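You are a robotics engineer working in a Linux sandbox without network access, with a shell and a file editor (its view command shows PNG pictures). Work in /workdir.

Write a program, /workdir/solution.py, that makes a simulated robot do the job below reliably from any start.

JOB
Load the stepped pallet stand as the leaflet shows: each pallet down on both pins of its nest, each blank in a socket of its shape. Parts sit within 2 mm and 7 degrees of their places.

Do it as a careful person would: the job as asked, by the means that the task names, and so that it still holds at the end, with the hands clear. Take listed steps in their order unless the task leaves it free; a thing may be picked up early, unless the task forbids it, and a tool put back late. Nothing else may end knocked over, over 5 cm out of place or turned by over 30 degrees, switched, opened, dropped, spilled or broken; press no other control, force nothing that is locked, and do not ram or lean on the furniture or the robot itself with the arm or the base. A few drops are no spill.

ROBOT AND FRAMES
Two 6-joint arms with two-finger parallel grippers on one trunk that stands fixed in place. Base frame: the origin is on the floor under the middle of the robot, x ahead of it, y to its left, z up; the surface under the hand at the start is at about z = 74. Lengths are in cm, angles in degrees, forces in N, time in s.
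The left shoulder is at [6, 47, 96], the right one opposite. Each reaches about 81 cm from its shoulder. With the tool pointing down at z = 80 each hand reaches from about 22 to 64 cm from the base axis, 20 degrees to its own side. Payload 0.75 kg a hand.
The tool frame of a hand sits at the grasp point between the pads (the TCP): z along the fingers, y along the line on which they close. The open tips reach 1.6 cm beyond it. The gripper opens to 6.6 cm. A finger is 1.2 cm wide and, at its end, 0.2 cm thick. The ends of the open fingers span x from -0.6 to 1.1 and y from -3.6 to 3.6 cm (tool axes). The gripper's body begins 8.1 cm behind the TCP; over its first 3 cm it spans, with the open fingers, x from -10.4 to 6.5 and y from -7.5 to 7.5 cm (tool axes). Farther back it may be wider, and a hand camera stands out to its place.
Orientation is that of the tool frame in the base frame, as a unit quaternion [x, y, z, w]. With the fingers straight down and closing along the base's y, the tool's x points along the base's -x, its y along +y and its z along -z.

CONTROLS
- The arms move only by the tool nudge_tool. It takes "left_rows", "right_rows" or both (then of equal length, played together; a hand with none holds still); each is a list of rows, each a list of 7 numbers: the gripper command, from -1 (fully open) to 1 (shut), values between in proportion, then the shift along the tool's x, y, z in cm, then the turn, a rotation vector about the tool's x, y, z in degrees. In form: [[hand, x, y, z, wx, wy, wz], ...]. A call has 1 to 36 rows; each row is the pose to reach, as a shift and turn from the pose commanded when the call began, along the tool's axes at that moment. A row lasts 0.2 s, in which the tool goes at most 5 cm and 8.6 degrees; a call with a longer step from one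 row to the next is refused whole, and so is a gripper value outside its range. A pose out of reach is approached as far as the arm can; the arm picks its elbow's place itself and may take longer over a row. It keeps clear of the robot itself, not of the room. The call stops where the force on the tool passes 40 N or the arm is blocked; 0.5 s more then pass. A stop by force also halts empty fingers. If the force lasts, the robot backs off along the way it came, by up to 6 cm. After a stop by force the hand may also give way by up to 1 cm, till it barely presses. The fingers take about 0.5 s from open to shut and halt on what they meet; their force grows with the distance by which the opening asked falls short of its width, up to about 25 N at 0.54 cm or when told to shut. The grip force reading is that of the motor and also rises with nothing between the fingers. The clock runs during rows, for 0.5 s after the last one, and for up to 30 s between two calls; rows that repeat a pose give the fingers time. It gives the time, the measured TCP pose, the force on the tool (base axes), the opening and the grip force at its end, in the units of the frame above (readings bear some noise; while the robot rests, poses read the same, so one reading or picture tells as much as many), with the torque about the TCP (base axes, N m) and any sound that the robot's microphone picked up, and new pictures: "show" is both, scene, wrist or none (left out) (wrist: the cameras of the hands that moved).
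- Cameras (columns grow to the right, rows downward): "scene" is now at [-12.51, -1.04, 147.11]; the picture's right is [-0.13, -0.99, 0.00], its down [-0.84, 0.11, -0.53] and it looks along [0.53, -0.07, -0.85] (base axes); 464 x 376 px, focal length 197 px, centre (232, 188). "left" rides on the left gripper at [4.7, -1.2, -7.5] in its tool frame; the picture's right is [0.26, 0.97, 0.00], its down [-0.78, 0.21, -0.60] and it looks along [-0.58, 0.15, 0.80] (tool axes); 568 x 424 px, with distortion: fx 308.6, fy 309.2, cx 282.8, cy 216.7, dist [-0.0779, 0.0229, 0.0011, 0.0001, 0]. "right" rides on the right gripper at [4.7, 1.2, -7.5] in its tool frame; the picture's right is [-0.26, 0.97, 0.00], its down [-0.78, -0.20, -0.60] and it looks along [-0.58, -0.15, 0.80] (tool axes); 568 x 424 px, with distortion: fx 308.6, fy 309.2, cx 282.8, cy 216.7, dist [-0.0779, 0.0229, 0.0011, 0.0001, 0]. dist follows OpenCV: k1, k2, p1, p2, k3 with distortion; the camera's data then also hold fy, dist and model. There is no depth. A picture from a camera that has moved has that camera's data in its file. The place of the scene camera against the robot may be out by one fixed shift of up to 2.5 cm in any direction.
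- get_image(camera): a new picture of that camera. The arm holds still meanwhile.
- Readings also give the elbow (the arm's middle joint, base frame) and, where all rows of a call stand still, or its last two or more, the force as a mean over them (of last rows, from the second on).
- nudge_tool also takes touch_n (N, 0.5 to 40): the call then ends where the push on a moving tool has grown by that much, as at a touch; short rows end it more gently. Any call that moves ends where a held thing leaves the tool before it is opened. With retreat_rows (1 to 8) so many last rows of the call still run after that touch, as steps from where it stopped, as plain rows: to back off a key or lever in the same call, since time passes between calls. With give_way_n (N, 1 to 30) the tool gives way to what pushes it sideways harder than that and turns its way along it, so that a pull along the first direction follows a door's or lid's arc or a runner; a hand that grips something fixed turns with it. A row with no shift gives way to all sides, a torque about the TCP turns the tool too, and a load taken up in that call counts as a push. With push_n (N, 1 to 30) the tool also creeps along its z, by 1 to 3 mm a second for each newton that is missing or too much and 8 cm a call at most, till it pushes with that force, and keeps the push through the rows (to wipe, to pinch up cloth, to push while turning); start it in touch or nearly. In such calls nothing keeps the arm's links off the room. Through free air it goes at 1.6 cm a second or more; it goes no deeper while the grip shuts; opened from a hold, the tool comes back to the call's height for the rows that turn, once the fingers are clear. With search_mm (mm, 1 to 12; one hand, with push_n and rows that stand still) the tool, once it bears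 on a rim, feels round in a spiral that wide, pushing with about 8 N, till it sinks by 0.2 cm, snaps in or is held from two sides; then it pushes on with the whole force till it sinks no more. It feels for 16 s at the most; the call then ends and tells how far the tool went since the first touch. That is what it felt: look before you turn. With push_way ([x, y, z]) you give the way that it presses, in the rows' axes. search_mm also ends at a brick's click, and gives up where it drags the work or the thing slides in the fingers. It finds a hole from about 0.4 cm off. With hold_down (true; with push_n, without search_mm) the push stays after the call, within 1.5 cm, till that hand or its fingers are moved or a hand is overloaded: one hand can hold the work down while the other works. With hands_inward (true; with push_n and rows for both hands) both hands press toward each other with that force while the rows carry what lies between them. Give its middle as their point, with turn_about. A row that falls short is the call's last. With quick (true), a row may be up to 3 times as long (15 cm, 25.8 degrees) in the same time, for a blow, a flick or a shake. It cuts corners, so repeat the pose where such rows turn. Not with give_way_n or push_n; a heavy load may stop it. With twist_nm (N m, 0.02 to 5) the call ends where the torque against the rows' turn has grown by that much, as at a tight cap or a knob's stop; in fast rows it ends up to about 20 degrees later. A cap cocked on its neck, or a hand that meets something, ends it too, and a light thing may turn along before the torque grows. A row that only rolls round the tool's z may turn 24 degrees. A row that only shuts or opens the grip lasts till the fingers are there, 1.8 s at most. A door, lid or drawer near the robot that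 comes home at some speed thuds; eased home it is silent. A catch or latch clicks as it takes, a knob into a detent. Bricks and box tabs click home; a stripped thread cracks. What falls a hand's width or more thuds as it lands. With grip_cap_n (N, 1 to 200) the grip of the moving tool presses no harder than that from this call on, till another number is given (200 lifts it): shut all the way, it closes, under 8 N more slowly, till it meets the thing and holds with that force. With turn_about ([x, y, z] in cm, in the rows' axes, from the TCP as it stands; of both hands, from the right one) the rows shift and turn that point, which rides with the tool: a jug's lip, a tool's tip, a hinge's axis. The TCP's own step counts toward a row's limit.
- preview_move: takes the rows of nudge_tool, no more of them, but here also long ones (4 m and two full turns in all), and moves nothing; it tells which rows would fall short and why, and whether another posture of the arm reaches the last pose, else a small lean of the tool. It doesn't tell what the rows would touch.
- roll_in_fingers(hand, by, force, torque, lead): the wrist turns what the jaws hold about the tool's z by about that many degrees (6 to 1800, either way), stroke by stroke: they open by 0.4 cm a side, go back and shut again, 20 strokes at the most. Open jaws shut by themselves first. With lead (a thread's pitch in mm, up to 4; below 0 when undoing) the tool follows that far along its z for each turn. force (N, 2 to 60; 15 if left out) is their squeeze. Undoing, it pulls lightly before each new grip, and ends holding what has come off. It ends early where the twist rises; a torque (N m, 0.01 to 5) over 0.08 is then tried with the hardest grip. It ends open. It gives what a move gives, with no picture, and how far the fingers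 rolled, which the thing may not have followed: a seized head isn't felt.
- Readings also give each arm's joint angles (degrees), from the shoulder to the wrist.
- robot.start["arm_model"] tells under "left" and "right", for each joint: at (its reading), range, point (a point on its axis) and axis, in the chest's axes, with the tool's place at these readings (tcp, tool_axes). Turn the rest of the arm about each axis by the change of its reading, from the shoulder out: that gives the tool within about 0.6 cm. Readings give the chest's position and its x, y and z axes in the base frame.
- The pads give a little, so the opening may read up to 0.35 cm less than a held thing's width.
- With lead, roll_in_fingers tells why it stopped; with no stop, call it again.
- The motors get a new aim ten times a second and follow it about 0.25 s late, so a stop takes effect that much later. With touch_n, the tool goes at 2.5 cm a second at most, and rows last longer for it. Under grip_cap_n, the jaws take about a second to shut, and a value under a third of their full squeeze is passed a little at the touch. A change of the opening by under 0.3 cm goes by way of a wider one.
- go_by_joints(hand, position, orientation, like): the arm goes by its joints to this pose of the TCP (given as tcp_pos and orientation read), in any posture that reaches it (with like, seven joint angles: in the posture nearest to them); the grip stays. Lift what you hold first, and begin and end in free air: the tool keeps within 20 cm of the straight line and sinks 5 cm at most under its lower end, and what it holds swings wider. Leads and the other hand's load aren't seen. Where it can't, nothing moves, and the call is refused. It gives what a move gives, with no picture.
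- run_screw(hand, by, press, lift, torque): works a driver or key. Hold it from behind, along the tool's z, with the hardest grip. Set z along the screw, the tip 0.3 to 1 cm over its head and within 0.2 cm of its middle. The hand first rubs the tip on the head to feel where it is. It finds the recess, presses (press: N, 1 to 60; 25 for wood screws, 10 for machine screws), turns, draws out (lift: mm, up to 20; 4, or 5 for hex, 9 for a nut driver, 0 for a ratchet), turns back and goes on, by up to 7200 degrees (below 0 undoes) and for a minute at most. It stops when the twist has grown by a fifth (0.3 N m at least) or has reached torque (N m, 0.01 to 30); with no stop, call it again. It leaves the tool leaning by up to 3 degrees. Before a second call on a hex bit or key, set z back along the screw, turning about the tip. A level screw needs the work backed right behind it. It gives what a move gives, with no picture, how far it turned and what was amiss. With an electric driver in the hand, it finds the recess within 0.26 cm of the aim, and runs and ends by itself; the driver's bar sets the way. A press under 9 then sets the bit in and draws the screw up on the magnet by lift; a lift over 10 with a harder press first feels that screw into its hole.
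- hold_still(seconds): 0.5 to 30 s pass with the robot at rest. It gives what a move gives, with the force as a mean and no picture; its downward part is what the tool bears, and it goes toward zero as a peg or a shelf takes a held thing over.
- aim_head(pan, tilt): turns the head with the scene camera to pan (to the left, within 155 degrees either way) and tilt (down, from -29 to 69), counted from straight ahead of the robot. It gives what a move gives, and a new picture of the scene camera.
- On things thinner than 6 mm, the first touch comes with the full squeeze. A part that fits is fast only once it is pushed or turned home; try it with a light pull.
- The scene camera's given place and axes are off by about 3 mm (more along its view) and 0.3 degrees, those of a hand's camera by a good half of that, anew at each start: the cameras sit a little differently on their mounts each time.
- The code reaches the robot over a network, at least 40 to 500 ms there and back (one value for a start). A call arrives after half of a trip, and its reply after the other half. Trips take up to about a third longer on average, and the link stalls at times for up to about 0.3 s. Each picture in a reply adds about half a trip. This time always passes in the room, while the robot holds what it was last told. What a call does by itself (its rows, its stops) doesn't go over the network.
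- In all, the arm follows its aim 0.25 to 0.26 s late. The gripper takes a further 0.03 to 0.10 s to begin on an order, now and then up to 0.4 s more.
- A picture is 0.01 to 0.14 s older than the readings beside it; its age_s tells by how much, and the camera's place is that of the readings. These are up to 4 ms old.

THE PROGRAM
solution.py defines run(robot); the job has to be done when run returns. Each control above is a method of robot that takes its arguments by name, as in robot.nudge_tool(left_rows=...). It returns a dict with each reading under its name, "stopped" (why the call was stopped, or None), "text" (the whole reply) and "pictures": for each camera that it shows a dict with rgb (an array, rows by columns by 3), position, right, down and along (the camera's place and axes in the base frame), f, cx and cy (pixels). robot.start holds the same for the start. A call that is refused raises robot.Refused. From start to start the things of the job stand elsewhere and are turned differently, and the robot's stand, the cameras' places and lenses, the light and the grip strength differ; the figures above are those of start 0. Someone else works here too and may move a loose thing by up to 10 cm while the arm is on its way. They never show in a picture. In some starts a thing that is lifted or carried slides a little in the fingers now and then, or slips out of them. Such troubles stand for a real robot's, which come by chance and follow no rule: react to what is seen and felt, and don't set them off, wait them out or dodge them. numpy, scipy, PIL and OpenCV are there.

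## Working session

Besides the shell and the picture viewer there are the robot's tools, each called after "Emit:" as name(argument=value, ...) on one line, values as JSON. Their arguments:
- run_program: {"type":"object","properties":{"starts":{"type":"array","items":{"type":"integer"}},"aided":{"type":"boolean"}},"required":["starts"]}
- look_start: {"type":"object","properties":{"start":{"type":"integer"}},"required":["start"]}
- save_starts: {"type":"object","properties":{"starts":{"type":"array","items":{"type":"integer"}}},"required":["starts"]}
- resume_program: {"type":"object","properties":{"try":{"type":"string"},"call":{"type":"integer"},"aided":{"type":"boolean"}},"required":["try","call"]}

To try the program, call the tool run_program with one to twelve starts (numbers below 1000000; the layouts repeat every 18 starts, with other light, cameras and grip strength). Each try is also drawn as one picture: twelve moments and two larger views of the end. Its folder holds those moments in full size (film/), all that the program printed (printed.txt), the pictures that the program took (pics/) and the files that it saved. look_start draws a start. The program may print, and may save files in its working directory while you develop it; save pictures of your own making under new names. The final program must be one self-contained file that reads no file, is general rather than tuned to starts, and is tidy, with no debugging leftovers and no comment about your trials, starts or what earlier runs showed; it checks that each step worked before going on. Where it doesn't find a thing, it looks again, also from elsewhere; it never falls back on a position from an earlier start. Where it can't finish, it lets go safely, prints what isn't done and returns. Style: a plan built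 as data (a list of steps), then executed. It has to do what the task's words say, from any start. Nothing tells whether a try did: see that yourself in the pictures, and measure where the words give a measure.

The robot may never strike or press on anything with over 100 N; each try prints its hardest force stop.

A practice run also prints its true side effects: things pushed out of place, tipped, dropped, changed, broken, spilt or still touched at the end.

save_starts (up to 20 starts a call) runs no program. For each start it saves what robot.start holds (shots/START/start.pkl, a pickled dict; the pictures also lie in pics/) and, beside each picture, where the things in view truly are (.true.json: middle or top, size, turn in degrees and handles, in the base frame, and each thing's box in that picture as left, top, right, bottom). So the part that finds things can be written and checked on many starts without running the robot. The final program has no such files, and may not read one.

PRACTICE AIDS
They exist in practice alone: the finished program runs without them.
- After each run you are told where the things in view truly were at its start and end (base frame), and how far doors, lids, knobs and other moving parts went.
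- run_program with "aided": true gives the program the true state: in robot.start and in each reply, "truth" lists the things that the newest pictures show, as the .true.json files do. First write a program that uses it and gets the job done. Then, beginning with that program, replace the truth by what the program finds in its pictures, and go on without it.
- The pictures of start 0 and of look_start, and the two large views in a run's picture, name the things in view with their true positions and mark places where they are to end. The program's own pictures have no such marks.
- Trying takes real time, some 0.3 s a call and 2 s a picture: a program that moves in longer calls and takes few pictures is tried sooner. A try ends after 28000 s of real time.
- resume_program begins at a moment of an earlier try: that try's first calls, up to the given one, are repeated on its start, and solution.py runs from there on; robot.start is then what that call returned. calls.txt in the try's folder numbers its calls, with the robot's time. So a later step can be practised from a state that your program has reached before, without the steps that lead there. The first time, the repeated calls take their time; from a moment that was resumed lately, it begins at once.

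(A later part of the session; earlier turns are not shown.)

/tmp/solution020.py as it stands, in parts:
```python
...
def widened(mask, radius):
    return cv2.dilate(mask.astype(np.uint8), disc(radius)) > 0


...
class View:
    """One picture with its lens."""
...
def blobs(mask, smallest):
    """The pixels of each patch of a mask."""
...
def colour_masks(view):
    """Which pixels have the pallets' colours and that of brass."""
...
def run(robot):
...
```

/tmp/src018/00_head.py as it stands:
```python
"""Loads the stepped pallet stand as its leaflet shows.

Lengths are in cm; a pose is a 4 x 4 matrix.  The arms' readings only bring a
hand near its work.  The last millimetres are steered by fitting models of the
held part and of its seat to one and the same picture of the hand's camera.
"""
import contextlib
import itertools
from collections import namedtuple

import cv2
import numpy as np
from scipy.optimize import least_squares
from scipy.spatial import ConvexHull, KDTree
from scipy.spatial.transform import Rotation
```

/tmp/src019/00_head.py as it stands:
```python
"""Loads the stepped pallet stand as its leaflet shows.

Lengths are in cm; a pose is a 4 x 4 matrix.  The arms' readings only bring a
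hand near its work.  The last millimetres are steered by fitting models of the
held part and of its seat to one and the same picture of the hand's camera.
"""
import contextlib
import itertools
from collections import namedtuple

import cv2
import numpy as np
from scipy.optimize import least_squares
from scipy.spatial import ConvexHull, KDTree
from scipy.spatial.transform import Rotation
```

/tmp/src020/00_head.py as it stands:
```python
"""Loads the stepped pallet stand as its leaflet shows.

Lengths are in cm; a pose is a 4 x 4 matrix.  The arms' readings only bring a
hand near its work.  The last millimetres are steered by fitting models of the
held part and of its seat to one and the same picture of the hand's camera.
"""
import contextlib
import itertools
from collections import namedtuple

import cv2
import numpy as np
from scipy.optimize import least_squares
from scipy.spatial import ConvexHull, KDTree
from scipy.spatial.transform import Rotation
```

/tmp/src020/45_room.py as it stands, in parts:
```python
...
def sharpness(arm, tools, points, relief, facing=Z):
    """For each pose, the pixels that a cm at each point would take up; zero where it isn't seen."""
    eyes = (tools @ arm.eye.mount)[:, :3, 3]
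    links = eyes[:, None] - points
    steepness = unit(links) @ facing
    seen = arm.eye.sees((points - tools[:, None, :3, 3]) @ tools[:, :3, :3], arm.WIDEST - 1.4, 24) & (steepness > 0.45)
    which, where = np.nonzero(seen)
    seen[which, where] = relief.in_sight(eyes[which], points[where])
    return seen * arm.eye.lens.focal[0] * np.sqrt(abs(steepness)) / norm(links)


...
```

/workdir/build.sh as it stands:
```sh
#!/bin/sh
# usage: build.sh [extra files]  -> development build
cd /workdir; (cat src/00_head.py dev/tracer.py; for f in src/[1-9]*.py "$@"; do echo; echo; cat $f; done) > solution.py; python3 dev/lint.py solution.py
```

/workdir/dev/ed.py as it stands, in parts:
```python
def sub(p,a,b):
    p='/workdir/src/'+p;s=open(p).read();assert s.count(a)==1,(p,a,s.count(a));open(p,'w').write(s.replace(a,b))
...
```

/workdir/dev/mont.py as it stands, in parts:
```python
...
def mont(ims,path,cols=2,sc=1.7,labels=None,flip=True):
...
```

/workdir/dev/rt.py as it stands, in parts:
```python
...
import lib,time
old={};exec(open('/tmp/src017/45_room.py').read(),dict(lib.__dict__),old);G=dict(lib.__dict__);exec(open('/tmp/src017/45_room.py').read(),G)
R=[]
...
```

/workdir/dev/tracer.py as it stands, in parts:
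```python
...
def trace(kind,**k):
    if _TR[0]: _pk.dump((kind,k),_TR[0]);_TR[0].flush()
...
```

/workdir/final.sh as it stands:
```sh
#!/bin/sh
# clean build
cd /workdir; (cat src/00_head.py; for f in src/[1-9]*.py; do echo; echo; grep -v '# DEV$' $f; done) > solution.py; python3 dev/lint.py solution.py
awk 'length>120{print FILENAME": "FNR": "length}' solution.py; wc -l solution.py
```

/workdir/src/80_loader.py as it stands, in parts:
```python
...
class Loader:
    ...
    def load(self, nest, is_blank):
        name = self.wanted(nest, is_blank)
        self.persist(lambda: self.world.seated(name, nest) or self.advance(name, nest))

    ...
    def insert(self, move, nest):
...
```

```bash
cd /workdir; ls -la --time-style=full-iso runs/020_start1010 runs/020_start1010/pics | cut -c24-; cat runs/020_start1010/printed.txt runs/020_start1010/calls.txt; ls -d --time-style=full-iso -l runs/020_start*/film.png | cut -c30-
```

```text
nt   4096 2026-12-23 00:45:57.986926577 +0000 .
nt   4096 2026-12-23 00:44:51.230923761 +0000 ..
nt    276 1970-01-01 00:00:00.000000000 +0000 calls.txt
nt   4096 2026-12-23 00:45:57.802926569 +0000 film
nt 998888 1970-01-01 00:00:00.000000000 +0000 film.png
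nt   4096 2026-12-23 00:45:40.832691892 +0000 pics
nt      0 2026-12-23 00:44:50.562923733 +0000 printed.txt
nt 112489 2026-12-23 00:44:49.997668302 +0000 solution.py

:

t   4096 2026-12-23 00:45:40.832691892 +0000 .
t   4096 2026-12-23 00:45:57.986926577 +0000 ..
t    270 1970-01-01 00:00:00.000000000 +0000 000_left.json
t 313565 1970-01-01 00:00:00.000000000 +0000 000_left.png
t    272 1970-01-01 00:00:00.000000000 +0000 000_right.json
t 340587 1970-01-01 00:00:00.000000000 +0000 000_right.png
t    197 1970-01-01 00:00:00.000000000 +0000 000_scene.json
t 241055 1970-01-01 00:00:00.000000000 +0000 000_scene.png
t    272 1970-01-01 00:00:00.000000000 +0000 004_left.json
t 304246 1970-01-01 00:00:00.000000000 +0000 004_left.png
t    276 1970-01-01 00:00:00.000000000 +0000 006_left.json
t 333744 1970-01-01 00:00:00.000000000 +0000 006_left.png
t    276 1970-01-01 00:00:00.000000000 +0000 009_left.json
t 330043 1970-01-01 00:00:00.000000000 +0000 009_left.png
t    274 1970-01-01 00:00:00.000000000 +0000 013_right.json
t 343855 1970-01-01 00:00:00.000000000 +0000 013_right.png
t    271 1970-01-01 00:00:00.000000000 +0000 016_right.json
t 323621 1970-01-01 00:00:00.000000000 +0000 016_right.png
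t    273 1970-01-01 00:00:00.000000000 +0000 018_right.json
t 320383 1970-01-01 00:00:00.000000000 +0000 018_right.png
1 4.9 s nudge_tool
2 8.5 s nudge_tool
3 8.6 s get_image
4 12.2 s nudge_tool
5 12.3 s get_image
6 15.7 s nudge_tool
7 15.8 s get_image
8 22.0 s nudge_tool
9 24.8 s nudge_tool
10 24.9 s get_image
11 28.4 s nudge_tool
12 28.5 s get_image
13 32.5 s nudge_tool
14 32.5 s get_image
335 1970-01-01 00:00:00.000000000 +0000 runs/020_start1001/film.png
078 1970-01-01 00:00:00.000000000 +0000 runs/020_start1002/film.png
250 1970-01-01 00:00:00.000000000 +0000 runs/020_start1003/film.png
191 1970-01-01 00:00:00.000000000 +0000 runs/020_start1004/film.png
731 1970-01-01 00:00:00.000000000 +0000 runs/020_start1005/film.png
884 1970-01-01 00:00:00.000000000 +0000 runs/020_start1006/film.png
223 1970-01-01 00:00:00.000000000 +0000 runs/020_start1007/film.png
348 1970-01-01 00:00:00.000000000 +0000 runs/020_start1008/film.png
018 1970-01-01 00:00:00.000000000 +0000 runs/020_start1009/film.png
888 1970-01-01 00:00:00.000000000 +0000 runs/020_start1010/film.png
993 1970-01-01 00:00:00.000000000 +0000 runs/020_start1011/film.png
178 1970-01-01 00:00:00.000000000 +0000 runs/020_start1012/film.png
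```

View /workdir/runs/020_start1010/pics/018_right.png

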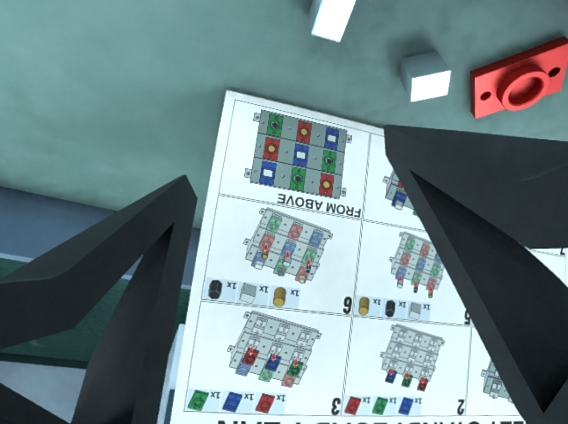

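```bash
cd /workdir; export OMP_NUM_THREADS=1 OPENBLAS_NUM_THREADS=1; cat > dev/mem.py <<'E'
import sys,pickle,resource,time,cv2,tracemalloc
sys.path.insert(0,'/workdir');import solution as S
def calls(d):
    f=open(d+'/trace.pkl','rb')
    while True:
        k,e=pickle.load(f)
        if k=='call':
            r=e['reply']
            if r.get('pictures'): r['pictures']={c:{**p,'rgb':cv2.imdecode(p['rgb'],1)} for c,p in r['pictures'].items()}
            yield e
class R:
    class Refused(Exception): pass
    def __init__(s,d): s.g=calls(d);s.start=next(s.g)['reply'];s.peak=0;s.q=[];s.last=s.start
    def note(s,n):
        m=resource.getrusage(0).ru_maxrss//1024
        if m>s.peak+5: print(n,m,'MB','%.0f s'%time.process_time(),flush=True);s.peak=m
    def fill(s):
        while not s.q or s.q[-1]['name']!='get_image': s.q.append(next(s.g))
    def nudge_tool(s,**k):
        s.fill()
        if len(s.q)>1: e=s.q.pop(0);s.last=e['reply'];s.note(e['n'])
        return s.last
    def get_image(s,**k):
        s.fill();e=s.q[-1];s.q=[];s.note(e['n']);s.n=e['n']
        if e['n']>int(sys.argv[2]): raise SystemExit
        return e['reply']
r=R(sys.argv[1])
try: S.run(r)
finally: print('end',r.n,resource.getrusage(0).ru_maxrss//1024)
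E
python3 dev/mem.py runs/019_start38 200 2>&1 | tail -12 | cut -c1-200
```

```text
1 191 MB 2 s
15 969 MB 9 s
end 204 969
```

```bash
cd /workdir/dev; export OMP_NUM_THREADS=1 OPENBLAS_NUM_THREADS=1; python3 - <<'E'
from ed import *
sub('45_room.py','''zero where it isn't seen."""
    eyes =''','''zero where it isn't seen."""
    if len(tools) > 200:  # in batches, to spare memory
        return np.vstack([sharpness(arm, batch, points, relief, facing) for batch in np.array_split(tools, 25)])
    eyes =''')
E
cd ..; ./final.sh; python3 dev/mem.py runs/019_start38 560 2>&1 | tail -12 | cut -c1-200
```

```text
attr? suppress 2225
attr? query 1265
unused: []
2241 solution.py
  File "/workdir/solution.py", line 1892, in scan
    (study or self.world.update)(self.glance(arm))
                                 ~~~~~~~~~~~^^^^^
  File "/workdir/solution.py", line 1825, in glance
    return self.world.glance(*self.look(arm))
                              ~~~~~~~~~^^^^^
  File "/workdir/solution.py", line 1772, in look
    view = arm.view(picture)
  File "/workdir/solution.py", line 892, in view
    view = View(picture or self.robot.get_image(camera=self.side)["pictures"][self.side])
                           ~~~~~~~~~~~~~~~~~~~~~~~~~~~~~~~~~~~~~~~~~~~~~~~~~~^^^^^^^^^^^
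KeyError: 'left'
```

View /workdir/runs/020_start1001/film.png

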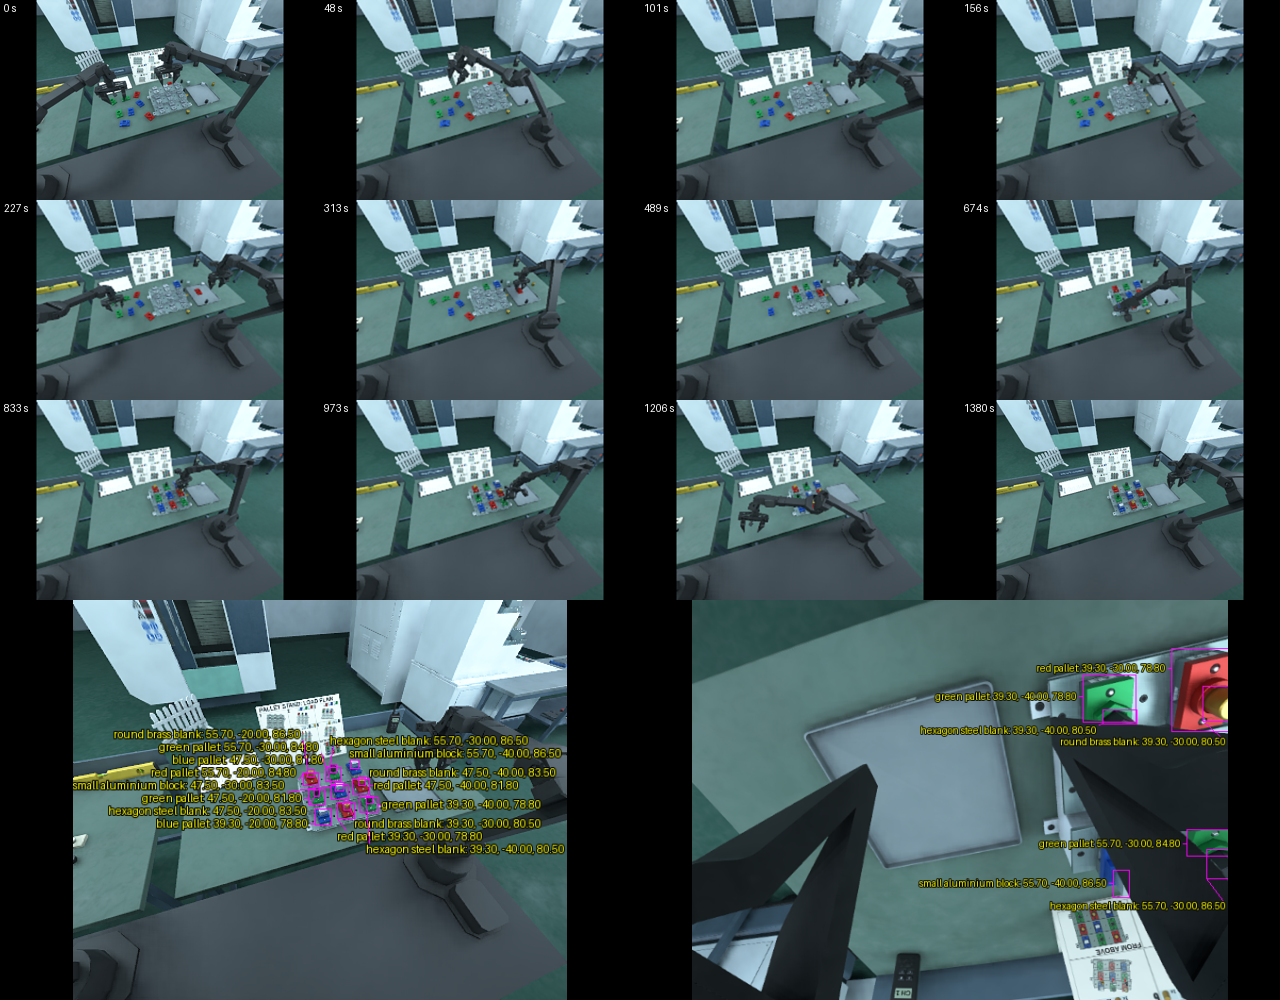

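```bash
cd /workdir; export OMP_NUM_THREADS=1 OPENBLAS_NUM_THREADS=1; python3 dev/mem.py runs/019_start38 330 2>&1 | grep -E "MB|^end"; cat > dev/ends.py <<'E'
# for each try of a run, the one of its last pictures that shows most of the stand
from lib import *
ims=[];lab=[]
for d in sorted(glob.glob('runs/%s_start*/'%sys.argv[1])):
    best=None
    for f in sorted(glob.glob(d+'pics/*t.png'),key=lambda f:int(os.path.basename(f).split('_')[0]))[-5:]:
        rgb=cv2.imread(f)[...,::-1];v=View({**json.load(open(f[:-3]+'json')),'rgb':rgb});m=colour_masks(v)
        sc=[sorted([len(b) for b in blobs(widened(m[c],3),60)]+[0]*3)[-3] for c in('red','green','blue')]
        s=min(sc)+.5*sc[2]+.02*sum(sc)
        if best is None or s>best[0]: best=s,rgb,f
    ims.append(np.ascontiguousarray(best[1]));lab.append(d.split('start')[1][:-1])
mont(ims,'/tmp/m.png',3,.9,lab)
E
python3 dev/ends.py 020
```

```text
1 193 MB 2 s
15 260 MB 8 s
end 333 260
```

View /tmp/m.png

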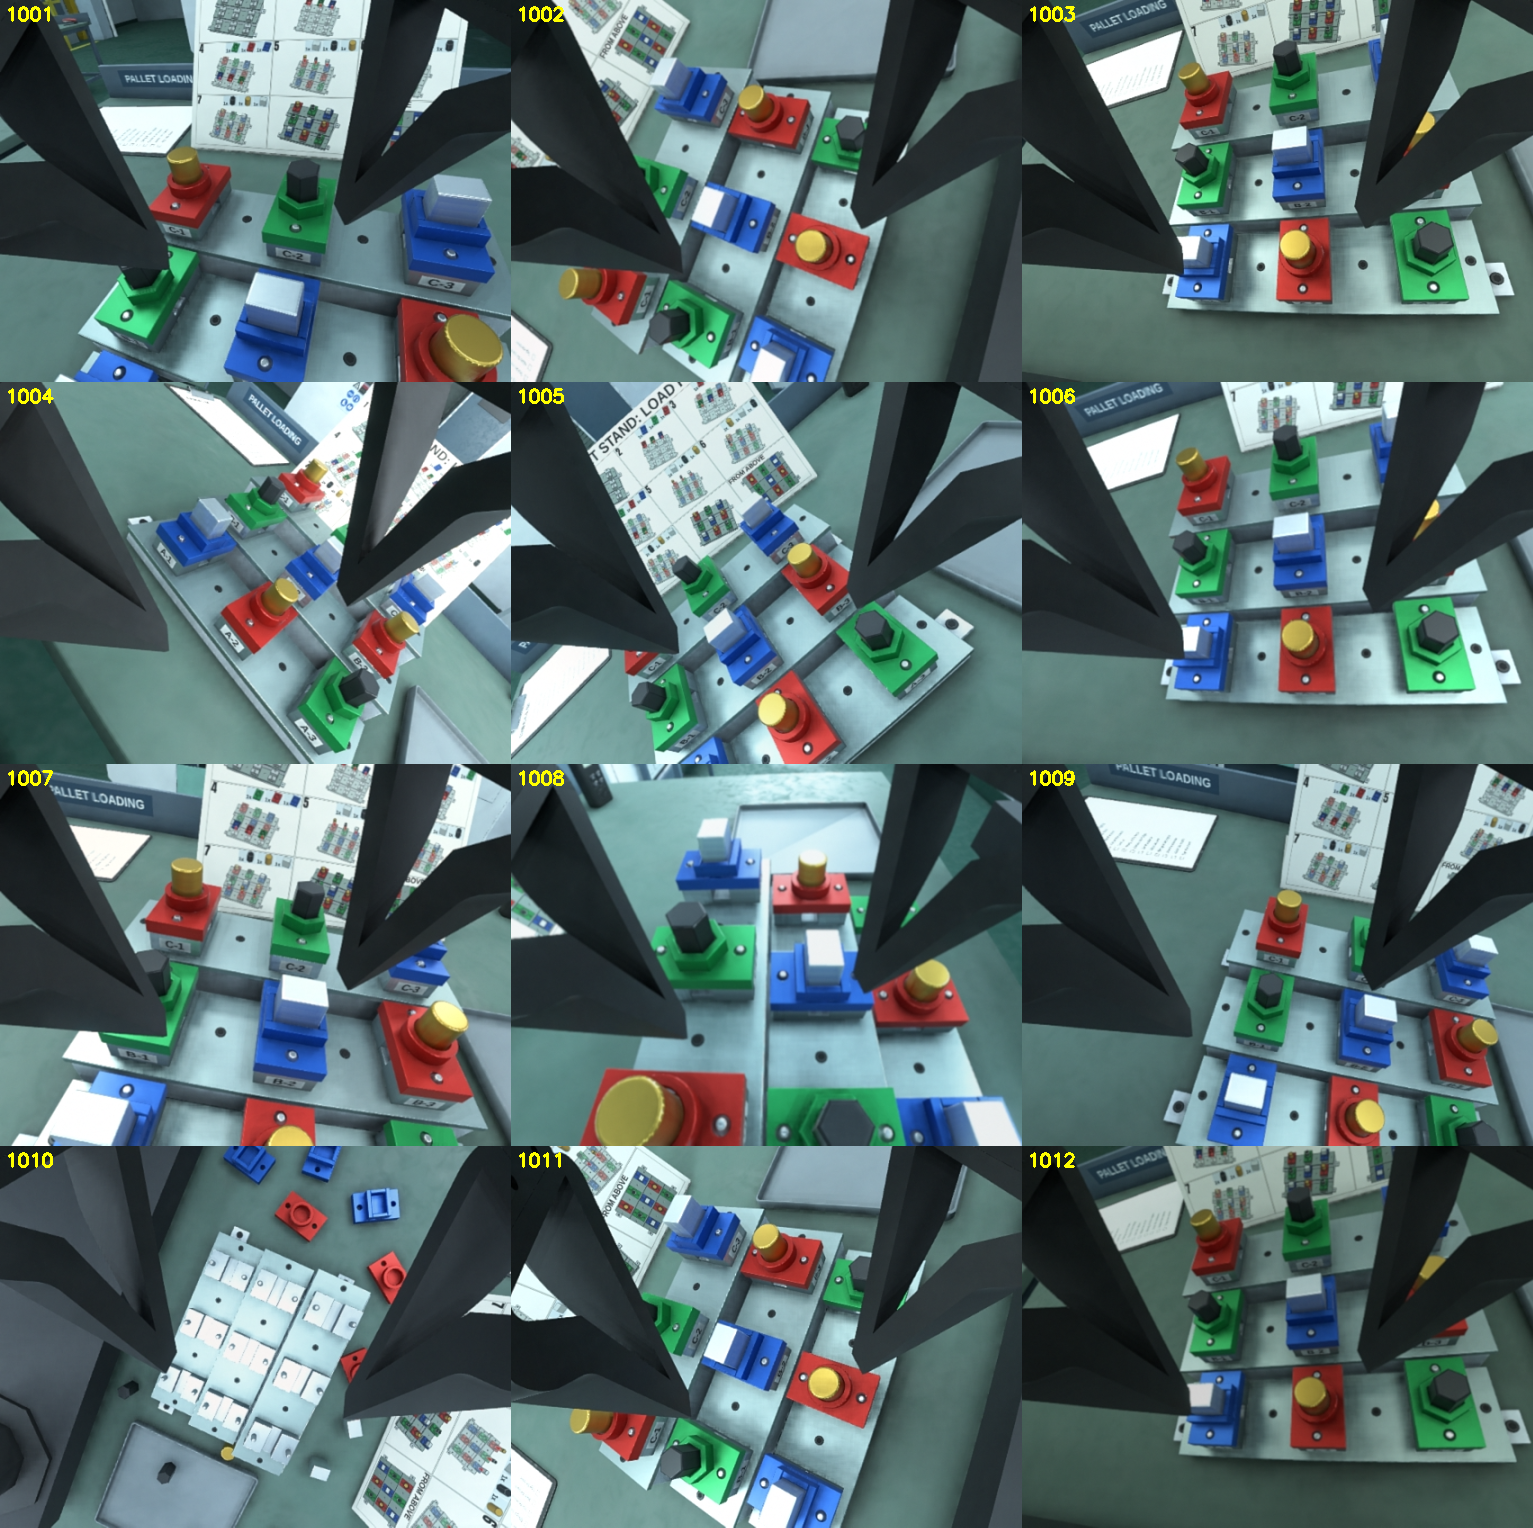

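```bash
cd /workdir; ./build.sh dev/exp12.py | grep -v attr; rm -rf /tmp/src021; cp -r src /tmp/src021
```

```text
unused: ['yaw_of', 'terms', 'truth']
```

Emit:
run_program(starts=[55,56,58,60,61,63,64,65,67,68], aided=true)

```text
start 55: the program ran to its end; ended at 1031 s after 516 calls; force stops 0; side effects: none; picture: runs/021_start55/film.png
truly, at the start (base frame, cm): blue pallet middle [35.1, -8.4, 75.2], turned -113.0 degrees; small aluminium block middle [56.6, -38.8, 75.7], turned -161.0 degrees; red pallet middle [36.0, -19.9, 75.2], turned 154.0 degrees; round brass blank middle [35.1, -58.5, 75.7], turned -14.0 degrees; green pallet middle [27.0, 4.8, 75.2], turned -4.0 degrees; hexagon steel blank middle [43.3, -76.5, 76.1], turned 167.0 degrees; green pallet middle [37.9, 4.8, 75.2], turned -137.0 degrees; hexagon steel blank middle [38.1, -75.0, 76.1], turned -156.0 degrees; blue pallet middle [47.5, 4.7, 75.2], turned 13.0 degrees; small aluminium block middle [34.5, -87.4, 75.7], turned -5.0 degrees; red pallet middle [45.0, -9.0, 75.2], turned 167.0 degrees; round brass blank middle [57.2, -56.9, 75.7], turned 114.0 degrees; red pallet middle [47.9, -18.0, 75.2], turned 75.0 degrees; round brass blank middle [55.6, -67.6, 75.7], turned 59.0 degrees; green pallet middle [23.6, -16.1, 75.2], turned -5.0 degrees; hexagon steel blank middle [38.0, -65.8, 76.1], turned 166.0 degrees
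truly, at the end (base frame, cm): blue pallet middle [37.5, -40.0, 81.8], turned 90.0 degrees; small aluminium block middle [29.3, -30.0, 80.5], turned 91.0 degrees; red pallet middle [37.5, -50.0, 81.8], turned -90.0 degrees; round brass blank middle [29.4, -40.0, 80.5], turned -14.0 degrees; green pallet middle [37.5, -30.0, 81.8], turned -90.0 degrees; hexagon steel blank middle [37.5, -30.0, 83.5], turned 151.0 degrees; green pallet middle [45.7, -40.0, 84.8], turned -90.0 degrees; hexagon steel blank middle [29.3, -50.0, 80.5], turned -150.0 degrees; blue pallet middle [29.3, -30.0, 78.8], turned -90.0 degrees; small aluminium block middle [45.7, -50.0, 86.5], turned -90.0 degrees; red pallet middle [45.7, -30.0, 84.8], turned 90.0 degrees; round brass blank middle [37.5, -50.0, 83.5], turned 108.0 degrees; red pallet middle [29.3, -40.0, 78.8], turned -90.0 degrees; round brass blank middle [45.7, -30.0, 86.5], turned 58.0 degrees; green pallet middle [29.3, -50.0, 78.8], turned 90.0 degrees; hexagon steel blank middle [45.6, -40.0, 86.5], turned -150.0 degrees
The stand is loaded.

start 56: the program ran to its end; ended at 1294 s after 630 calls; force stops 0; side effects: none; picture: runs/021_start56/film.png
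truly, at the start (base frame, cm): blue pallet middle [24.5, 13.0, 75.2], turned -103.0 degrees; small aluminium block middle [58.5, -19.8, 75.7], turned 126.0 degrees; red pallet middle [36.0, 7.8, 75.2], turned -103.0 degrees; round brass blank middle [29.3, -65.0, 75.7], turned -156.0 degrees; green pallet middle [28.3, 28.5, 75.2], turned 20.0 degrees; green pallet middle [54.1, 34.2, 75.2], turned -18.0 degrees; blue pallet middle [35.1, 18.2, 75.2], turned 4.0 degrees; red pallet middle [55.9, -11.2, 75.2], turned -132.0 degrees; round brass blank middle [41.7, -54.7, 76.1], turned -58.0 degrees; red pallet middle [53.5, 5.0, 75.2], turned 57.0 degrees; round brass blank middle [41.3, -32.8, 75.7], turned 29.0 degrees; green pallet middle [41.0, 29.1, 75.2], turned 123.0 degrees; hexagon steel blank middle [32.9, -42.0, 76.1], turned 7.0 degrees; blue pallet middle [46.2, 14.3, 75.2], turned 121.0 degrees; small aluminium block middle [52.0, -53.3, 75.7], turned 89.0 degrees; leaflet middle [73.9, -12.8, 87.3], turned -84.0 degrees
truly, at the end (base frame, cm): blue pallet middle [45.7, -25.0, 84.8], turned 90.0 degrees; small aluminium block middle [29.3, -5.0, 80.5], turned 90.0 degrees; red pallet middle [37.5, -25.0, 81.8], turned -90.0 degrees; round brass blank middle [45.7, -4.9, 86.5], turned -157.0 degrees; green pallet middle [29.3, -25.0, 78.8], turned -90.0 degrees; green pallet middle [37.5, -5.0, 81.8], turned 90.0 degrees; hexagon steel blank middle [29.3, -24.9, 80.5], turned 30.0 degrees; blue pallet middle [29.3, -5.0, 78.8], turned -90.0 degrees; small aluminium block middle [37.5, -15.0, 83.5], turned 90.0 degrees; red pallet middle [45.7, -5.0, 84.8], turned -90.0 degrees; round brass blank middle [37.5, -25.0, 83.5], turned -62.0 degrees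; red pallet middle [29.3, -15.0, 78.8], turned 90.0 degrees; round brass blank middle [29.3, -15.0, 80.5], turned 44.0 degrees; green pallet middle [45.7, -15.0, 84.8], turned 90.0 degrees; hexagon steel blank middle [37.5, -5.0, 83.5], turned -30.0 degrees; blue pallet middle [37.5, -15.0, 81.8], turned 90.0 degrees
The stand is loaded.

start 58: the program ran to its end; ended at 1230 s after 603 calls; force stops 1, the hardest at 40 N; side effects: none; picture: runs/021_start58/film.png
truly, at the start (base frame, cm): blue pallet middle [29.0, 21.7, 75.2], turned -28.0 degrees; small aluminium block middle [42.4, -76.8, 75.7], turned -146.0 degrees; red pallet middle [22.2, -11.7, 75.2], turned -77.0 degrees; round brass blank middle [42.4, -68.9, 76.1], turned 138.0 degrees; green pallet middle [24.6, 0.9, 75.2], turned -174.0 degrees; hexagon steel blank middle [32.9, -49.2, 75.7], turned -138.0 degrees; green pallet middle [39.7, 12.0, 75.2], turned 59.0 degrees; hexagon steel blank middle [33.6, -82.7, 75.7], turned -47.0 degrees; blue pallet middle [37.6, -3.0, 75.2], turned 123.0 degrees; small aluminium block middle [38.5, -61.2, 76.1], turned 158.0 degrees; red pallet middle [35.8, -11.2, 75.2], turned 83.0 degrees; round brass blank middle [55.2, -40.1, 75.7], turned 106.0 degrees; red pallet middle [54.6, -10.9, 75.2], turned 137.0 degrees; round brass blank middle [36.1, -55.5, 76.1], turned -12.0 degrees; green pallet middle [50.4, 14.7, 75.2], turned 165.0 degrees; blue pallet middle [54.4, 3.3, 75.2], turned -97.0 degrees
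truly, at the end (base frame, cm): blue pallet middle [37.5, -30.0, 81.8], turned -91.0 degrees; small aluminium block middle [29.3, -19.9, 80.5], turned 90.0 degrees; red pallet middle [45.7, -20.0, 84.8], turned -90.0 degrees; round brass blank middle [45.7, -20.0, 86.5], turned 135.0 degrees; green pallet middle [45.7, -30.0, 84.8], turned 90.0 degrees; hexagon steel blank middle [29.3, -39.9, 80.5], turned -150.0 degrees; green pallet middle [37.5, -20.0, 81.8], turned -90.0 degrees; hexagon steel blank middle [45.7, -30.0, 86.5], turned -90.0 degrees; blue pallet middle [45.7, -40.0, 84.8], turned 90.0 degrees; small aluminium block middle [45.7, -40.0, 86.5], turned 90.0 degrees; red pallet middle [29.3, -30.0, 78.8], turned 90.0 degrees; round brass blank middle [29.4, -30.0, 80.5], turned 99.0 degrees; red pallet middle [37.5, -40.0, 81.8], turned 90.0 degrees; round brass blank middle [37.5, -40.0, 83.5], turned -12.0 degrees; green pallet middle [29.3, -40.0, 78.8], turned 90.0 degrees; hexagon steel blank middle [37.5, -20.0, 83.5], turned -150.0 degrees
The stand is loaded.

start 60: the program ran to its end; ended at 1028 s after 577 calls; force stops 0; side effects: none; picture: runs/021_start60/film.png
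truly, at the start (base frame, cm): blue pallet middle [23.0, 1.9, 75.2], turned 69.0 degrees; small aluminium block middle [53.9, -52.1, 75.7], turned 147.0 degrees; red pallet middle [21.8, -9.6, 75.2], turned -106.0 degrees; round brass blank middle [59.0, -52.5, 75.7], turned -114.0 degrees; green pallet middle [24.8, 18.6, 75.2], turned 167.0 degrees; hexagon steel blank middle [53.1, -74.9, 75.7], turned -25.0 degrees; green pallet middle [50.0, 15.5, 75.2], turned -62.0 degrees; blue pallet middle [52.4, 4.4, 75.2], turned 162.0 degrees; small aluminium block middle [42.6, -61.6, 76.1], turned -113.0 degrees; red pallet middle [35.3, -5.1, 75.2], turned 38.0 degrees; round brass blank middle [28.7, -61.7, 76.1], turned -112.0 degrees; red pallet middle [57.6, -21.9, 75.2], turned 58.0 degrees; round brass blank middle [29.2, -80.2, 75.7], turned 35.0 degrees; green pallet middle [55.4, -8.4, 75.2], turned -164.0 degrees; hexagon steel blank middle [51.2, -69.6, 75.7], turned 104.0 degrees; blue pallet middle [39.8, 10.8, 75.2], turned 35.0 degrees
truly, at the end (base frame, cm): blue pallet middle [45.7, -40.0, 84.8], turned 90.0 degrees; small aluminium block middle [37.5, -30.0, 83.5], turned 91.0 degrees; red pallet middle [29.3, -30.0, 78.8], turned 90.0 degrees; round brass blank middle [45.7, -19.9, 86.5], turned -112.0 degrees; green pallet middle [29.3, -40.0, 78.8], turned 90.0 degrees; hexagon steel blank middle [37.5, -20.0, 83.5], turned -30.0 degrees; green pallet middle [45.7, -30.0, 84.8], turned -90.0 degrees; hexagon steel blank middle [29.3, -40.0, 80.5], turned -30.0 degrees; blue pallet middle [37.5, -30.0, 81.8], turned 90.0 degrees; small aluminium block middle [45.8, -40.0, 86.5], turned 90.0 degrees; red pallet middle [45.7, -20.0, 84.8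], turned -90.0 degrees; round brass blank middle [29.3, -30.0, 80.5], turned -113.0 degrees; red pallet middle [37.5, -40.0, 81.8], turned 90.0 degrees; round brass blank middle [37.6, -40.0, 83.5], turned 32.0 degrees; green pallet middle [37.5, -20.0, 81.8], turned -90.0 degrees; hexagon steel blank middle [45.7, -30.0, 86.5], turned 91.0 degrees
The stand is loaded.

start 61: the program ran to its end; ended at 1190 s after 662 calls; force stops 0; side effects: none; picture: runs/021_start61/film.png
truly, at the start (base frame, cm): blue pallet middle [22.4, 7.5, 75.2], turned -86.0 degrees; small aluminium block middle [26.6, -58.5, 76.1], turned -98.0 degrees; red pallet middle [24.0, -3.4, 75.2], turned -121.0 degrees; round brass blank middle [56.8, -35.8, 75.7], turned 8.0 degrees; green pallet middle [29.2, 18.4, 75.2], turned 40.0 degrees; hexagon steel blank middle [40.6, -56.3, 76.1], turned -64.0 degrees; green pallet middle [43.1, 26.8, 75.2], turned 97.0 degrees; hexagon steel blank middle [54.0, -54.2, 75.7], turned 95.0 degrees; blue pallet middle [33.9, 9.1, 75.2], turned -102.0 degrees; small aluminium block middle [31.3, -61.8, 76.1], turned 40.0 degrees; red pallet middle [36.2, -1.3, 75.2], turned -61.0 degrees; round brass blank middle [42.8, -46.4, 75.7], turned -152.0 degrees; red pallet middle [47.1, -0.9, 75.2], turned -103.0 degrees; round brass blank middle [39.9, -67.7, 76.1], turned -53.0 degrees; green pallet middle [57.3, -7.3, 75.2], turned 170.0 degrees; hexagon steel blank middle [44.7, -69.1, 76.1], turned 60.0 degrees
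truly, at the end (base frame, cm): blue pallet middle [45.7, -35.0, 84.8], turned 90.0 degrees; small aluminium block middle [45.6, -35.0, 86.5], turned -90.0 degrees; red pallet middle [37.5, -35.0, 81.8], turned 90.0 degrees; round brass blank middle [29.2, -25.0, 80.5], turned -120.0 degrees; green pallet middle [29.3, -35.0, 78.8], turned -90.0 degrees; hexagon steel blank middle [45.7, -25.0, 86.5], turned -90.0 degrees; green pallet middle [37.5, -15.0, 81.8], turned 90.0 degrees; hexagon steel blank middle [37.6, -15.0, 83.5], turned 90.0 degrees; blue pallet middle [37.5, -25.0, 81.8], turned -90.0 degrees; small aluminium block middle [37.4, -25.0, 83.5], turned -90.0 degrees; red pallet middle [45.7, -15.0, 84.8], turned -90.0 degrees; round brass blank middle [37.5, -35.0, 83.5], turned -150.0 degrees; red pallet middle [29.3, -25.0, 78.8], turned -90.0 degrees; round brass blank middle [45.7, -14.9, 86.5], turned -53.0 degrees; green pallet middle [45.7, -25.0, 84.8], turned 90.0 degrees; hexagon steel blank middle [29.3, -35.0, 80.5], turned 30.0 degrees
The stand is loaded.

start 63: the program ran to its end; ended at 1390 s after 765 calls; force stops 0; side effects: none; picture: runs/021_start63/film.png
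truly, at the start (base frame, cm): blue pallet middle [30.4, 39.9, 75.2], turned 75.0 degrees; small aluminium block middle [33.3, -60.1, 76.1], turned -174.0 degrees; red pallet middle [22.8, 5.3, 75.2], turned -104.0 degrees; round brass blank middle [41.2, -58.4, 76.1], turned 178.0 degrees; green pallet middle [26.3, 29.4, 75.2], turned 72.0 degrees; hexagon steel blank middle [52.8, -14.1, 75.7], turned 78.0 degrees; green pallet middle [42.6, 23.4, 75.2], turned 55.0 degrees; hexagon steel blank middle [38.2, -34.3, 75.7], turned -170.0 degrees; blue pallet middle [26.6, 17.1, 75.2], turned 147.0 degrees; small aluminium block middle [41.2, -49.9, 76.1], turned -67.0 degrees; red pallet middle [37.6, 4.6, 75.2], turned -92.0 degrees; round brass blank middle [26.4, -36.5, 75.7], turned -69.0 degrees; red pallet middle [52.9, 25.6, 75.2], turned -79.0 degrees; round brass blank middle [54.2, -46.6, 75.7], turned -36.0 degrees; green pallet middle [50.8, 36.6, 75.2], turned -99.0 degrees; hexagon steel blank middle [52.1, -37.4, 75.7], turned -172.0 degrees
truly, at the end (base frame, cm): blue pallet middle [45.7, -25.0, 84.8], turned -90.0 degrees; small aluminium block middle [37.5, -15.0, 83.5], turned 90.0 degrees; red pallet middle [45.7, -5.0, 84.8], turned 90.0 degrees; round brass blank middle [45.8, -5.0, 86.5], turned -45.0 degrees; green pallet middle [29.3, -25.0, 78.8], turned -90.0 degrees; hexagon steel blank middle [37.5, -5.0, 83.5], turned 150.0 degrees; green pallet middle [37.5, -5.0, 81.8], turned -90.0 degrees; hexagon steel blank middle [29.3, -25.0, 80.5], turned 90.0 degrees; blue pallet middle [37.5, -15.0, 81.8], turned 90.0 degrees; small aluminium block middle [45.7, -25.0, 86.5], turned -90.0 degrees; red pallet middle [29.3, -15.0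, 78.8], turned -90.0 degrees; round brass blank middle [29.3, -15.0, 80.5], turned -73.0 degrees; red pallet middle [37.5, -25.0, 81.8], turned -90.0 degrees; round brass blank middle [37.5, -25.0, 83.5], turned -32.0 degrees; green pallet middle [45.7, -15.0, 84.8], turned 90.0 degrees; hexagon steel blank middle [45.8, -15.0, 86.5], turned 150.0 degrees
The stand is loaded.

start 64: the program ran to its end; ended at 1107 s after 517 calls; force stops 0; side effects: none; picture: runs/021_start64/film.png
truly, at the start (base frame, cm): blue pallet middle [26.8, 0.7, 75.2], turned -69.0 degrees; small aluminium block middle [48.1, -75.6, 75.7], turned 139.0 degrees; red pallet middle [21.8, -9.8, 75.2], turned -120.0 degrees; round brass blank middle [33.5, -77.7, 75.7], turned 35.0 degrees; green pallet middle [40.5, 13.0, 75.2], turned -10.0 degrees; hexagon steel blank middle [49.1, -50.1, 75.1], turned 23.0 degrees; green pallet middle [29.7, 12.7, 75.2], turned 95.0 degrees; hexagon steel blank middle [62.1, -63.7, 75.7], turned 68.0 degrees; blue pallet middle [43.5, 2.8, 75.2], turned 99.0 degrees; small aluminium block middle [50.7, -58.4, 75.7], turned -85.0 degrees; red pallet middle [44.1, -9.1, 75.2], turned -99.0 degrees; round brass blank middle [56.5, -70.8, 75.7], turned -99.0 degrees; red pallet middle [55.9, -9.6, 75.2], turned -53.0 degrees; round brass blank middle [59.3, -43.5, 75.7], turned -89.0 degrees; green pallet middle [50.7, 12.5, 75.2], turned -121.0 degrees; hexagon steel blank middle [25.4, -65.8, 76.1], turned -39.0 degrees
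truly, at the end (base frame, cm): blue pallet middle [45.7, -40.0, 84.8], turned -90.0 degrees; small aluminium block middle [45.8, -40.0, 86.5], turned -90.0 degrees; red pallet middle [45.7, -20.0, 84.8], turned 90.0 degrees; round brass blank middle [45.7, -19.9, 86.5], turned 33.0 degrees; green pallet middle [45.7, -30.0, 84.8], turned 90.0 degrees; hexagon steel blank middle [37.5, -19.9, 83.5], turned 30.0 degrees; green pallet middle [37.5, -20.0, 81.8], turned 90.0 degrees; hexagon steel blank middle [29.3, -39.9, 80.5], turned 31.0 degrees; blue pallet middle [37.5, -30.0, 81.8], turned -90.0 degrees; small aluminium block middle [37.5, -30.0, 83.5], turned -90.0 degrees; red pallet middle [29.3, -30.0, 78.8], turned -90.0 degrees; round brass blank middle [37.5, -39.9, 83.5], turned -103.0 degrees; red pallet middle [37.5, -40.0, 81.8], turned -90.0 degrees; round brass blank middle [29.4, -30.0, 80.5], turned -71.0 degrees; green pallet middle [29.3, -40.0, 78.8], turned 90.0 degrees; hexagon steel blank middle [45.7, -30.0, 86.5], turned -30.0 degrees
The stand is loaded.

start 65: the program ran to its end; ended at 1994 s after 839 calls; force stops 0; side effects: none; picture: runs/021_start65/film.png
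truly, at the start (base frame, cm): blue pallet middle [52.0, -4.8, 75.2], turned -64.0 degrees; small aluminium block middle [62.8, -56.9, 75.7], turned 104.0 degrees; red pallet middle [36.7, -9.4, 75.2], turned -62.0 degrees; round brass blank middle [46.9, -46.9, 75.7], turned -145.0 degrees; green pallet middle [46.6, 13.1, 75.2], turned 97.0 degrees; hexagon steel blank middle [35.3, -60.1, 76.1], turned 23.0 degrees; green pallet middle [61.5, 17.8, 75.2], turned 121.0 degrees; hexagon steel blank middle [67.4, -51.8, 75.7], turned -59.0 degrees; blue pallet middle [45.7, 3.8, 75.2], turned -92.0 degrees; small aluminium block middle [56.3, -69.8, 76.1], turned 42.0 degrees; red pallet middle [63.5, -4.0, 75.2], turned 65.0 degrees; round brass blank middle [53.3, -80.0, 75.7], turned -93.0 degrees; red pallet middle [67.6, -39.0, 75.2], turned 76.0 degrees; round brass blank middle [30.5, -39.6, 75.7], turned -82.0 degrees; green pallet middle [61.6, 6.3, 75.2], turned 7.0 degrees; blue pallet middle [36.1, 9.8, 75.2], turned 167.0 degrees
truly, at the end (base frame, cm): blue pallet middle [47.5, -30.0, 81.8], turned -90.0 degrees; small aluminium block middle [47.5, -30.0, 83.5], turned 90.0 degrees; red pallet middle [47.5, -40.0, 81.8], turned 90.0 degrees; round brass blank middle [39.3, -30.0, 80.5], turned -145.0 degrees; green pallet middle [55.7, -30.0, 84.8], turned -90.0 degrees; hexagon steel blank middle [55.7, -30.0, 86.5], turned 30.0 degrees; green pallet middle [47.5, -20.0, 81.8], turned 90.0 degrees; hexagon steel blank middle [47.5, -20.0, 83.5], turned -90.0 degrees; blue pallet middle [39.3, -20.0, 78.8], turned -90.0 degrees; small aluminium block middle [55.7, -40.0, 86.5], turned 90.0 degrees; red pallet middle [39.3, -30.0, 78.8], turned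 -90.0 degrees; round brass blank middle [47.5, -40.0, 83.5], turned -76.0 degrees; red pallet middle [55.7, -20.0, 84.8], turned -90.0 degrees; round brass blank middle [55.6, -20.0, 86.5], turned -83.0 degrees; green pallet middle [39.3, -40.0, 78.8], turned 90.0 degrees; hexagon steel blank middle [39.4, -40.0, 80.5], turned -90.0 degrees
The stand is loaded.

start 67: the program ran to its end; ended at 1349 s after 640 calls; force stops 0; side effects: none; picture: runs/021_start67/film.png
truly, at the start (base frame, cm): blue pallet middle [22.7, 1.0, 75.2], turned -111.0 degrees; small aluminium block middle [30.8, -70.9, 76.1], turned -99.0 degrees; red pallet middle [25.1, -9.9, 75.2], turned -92.0 degrees; round brass blank middle [37.3, -71.0, 76.1], turned 64.0 degrees; green pallet middle [42.5, 4.9, 75.2], turned 88.0 degrees; hexagon steel blank middle [59.3, -39.9, 75.7], turned 114.0 degrees; green pallet middle [36.7, 16.0, 75.2], turned -66.0 degrees; hexagon steel blank middle [31.7, -84.2, 75.7], turned -146.0 degrees; blue pallet middle [31.0, 1.3, 75.2], turned -1.0 degrees; small aluminium block middle [52.4, -32.3, 75.7], turned -78.0 degrees; red pallet middle [39.8, -5.6, 75.2], turned -77.0 degrees; round brass blank middle [42.5, -78.7, 75.7], turned -57.0 degrees; red pallet middle [55.5, -18.0, 75.2], turned -15.0 degrees; round brass blank middle [33.3, -49.0, 75.7], turned -101.0 degrees; green pallet middle [50.5, 13.6, 75.2], turned 13.0 degrees; hexagon steel blank middle [42.2, -63.9, 76.1], turned 102.0 degrees
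truly, at the end (base frame, cm): blue pallet middle [45.7, -40.0, 84.8], turned 90.0 degrees; small aluminium block middle [29.4, -20.0, 80.5], turned 90.0 degrees; red pallet middle [29.3, -30.0, 78.8], turned -90.0 degrees; round brass blank middle [37.6, -40.0, 83.5], turned 66.0 degrees; green pallet middle [45.7, -30.0, 84.8], turned -90.0 degrees; hexagon steel blank middle [45.7, -30.0, 86.5], turned 90.0 degrees; green pallet middle [37.5, -20.0, 81.8], turned -90.0 degrees; hexagon steel blank middle [37.5, -20.0, 83.5], turned -90.0 degrees; blue pallet middle [37.5, -30.0, 81.8], turned -90.0 degrees; small aluminium block middle [45.7, -40.0, 86.5], turned -90.0 degrees; red pallet middle [45.7, -20.0, 84.8], turned -90.0 degrees; round brass blank middle [45.7, -20.0, 86.5], turned -30.0 degrees; red pallet middle [37.5, -40.0, 81.8], turned -90.0 degrees; round brass blank middle [29.4, -30.0, 80.5], turned -102.0 degrees; green pallet middle [29.3, -40.0, 78.8], turned -90.0 degrees; hexagon steel blank middle [29.4, -40.0, 80.5], turned 150.0 degrees
The stand is loaded.

start 68: the program ran to its end; ended at 1259 s after 707 calls; force stops 0; side effects: none; picture: runs/021_start68/film.png
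truly, at the start (base frame, cm): blue pallet middle [63.3, 34.8, 75.2], turned -166.0 degrees; small aluminium block middle [47.1, -46.1, 76.1], turned 143.0 degrees; red pallet middle [36.9, 9.2, 75.2], turned -177.0 degrees; green pallet middle [32.1, 23.2, 75.2], turned 141.0 degrees; hexagon steel blank middle [36.7, -45.2, 76.1], turned 43.0 degrees; green pallet middle [42.8, 37.8, 75.2], turned -120.0 degrees; hexagon steel blank middle [38.9, -51.5, 76.1], turned 31.0 degrees; blue pallet middle [46.9, 9.6, 75.2], turned -171.0 degrees; red pallet middle [41.9, 18.8, 75.2], turned -64.0 degrees; round brass blank middle [36.0, -34.4, 75.9], turned -8.0 degrees; red pallet middle [60.6, 6.8, 75.2], turned -36.0 degrees; round brass blank middle [50.9, -51.7, 76.1], turned -119.0 degrees; green pallet middle [60.8, 25.8, 75.2], turned -106.0 degrees; hexagon steel blank middle [54.5, -62.5, 75.7], turned -22.0 degrees; blue pallet middle [56.7, 16.8, 75.2], turned -95.0 degrees; small aluminium block middle [38.3, -65.6, 75.7], turned -111.0 degrees
truly, at the end (base frame, cm): blue pallet middle [39.3, -5.0, 78.8], turned -90.0 degrees; small aluminium block middle [55.7, -25.0, 86.5], turned 90.0 degrees; red pallet middle [55.7, -5.0, 84.8], turned 90.0 degrees; round brass blank middle [47.5, -25.0, 83.5], turned -102.0 degrees; green pallet middle [55.7, -15.0, 84.8], turned 90.0 degrees; hexagon steel blank middle [39.3, -25.0, 80.5], turned 30.0 degrees; green pallet middle [47.5, -5.0, 81.8], turned 90.0 degrees; hexagon steel blank middle [47.5, -5.0, 83.5], turned -30.0 degrees; blue pallet middle [55.7, -25.0, 84.8], turned -90.0 degrees; small aluminium block middle [39.3, -5.0, 80.5], turned -90.0 degrees; red pallet middle [47.5, -25.0, 81.8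], turned -90.0 degrees; round brass blank middle [39.3, -15.0, 80.5], turned 4.0 degrees; red pallet middle [39.3, -15.0, 78.8], turned -90.0 degrees; round brass blank middle [55.7, -5.0, 86.5], turned -178.0 degrees; green pallet middle [39.3, -25.0, 78.8], turned 90.0 degrees; hexagon steel blank middle [55.7, -15.0, 86.5], turned 30.0 degrees
The stand is loaded.
```

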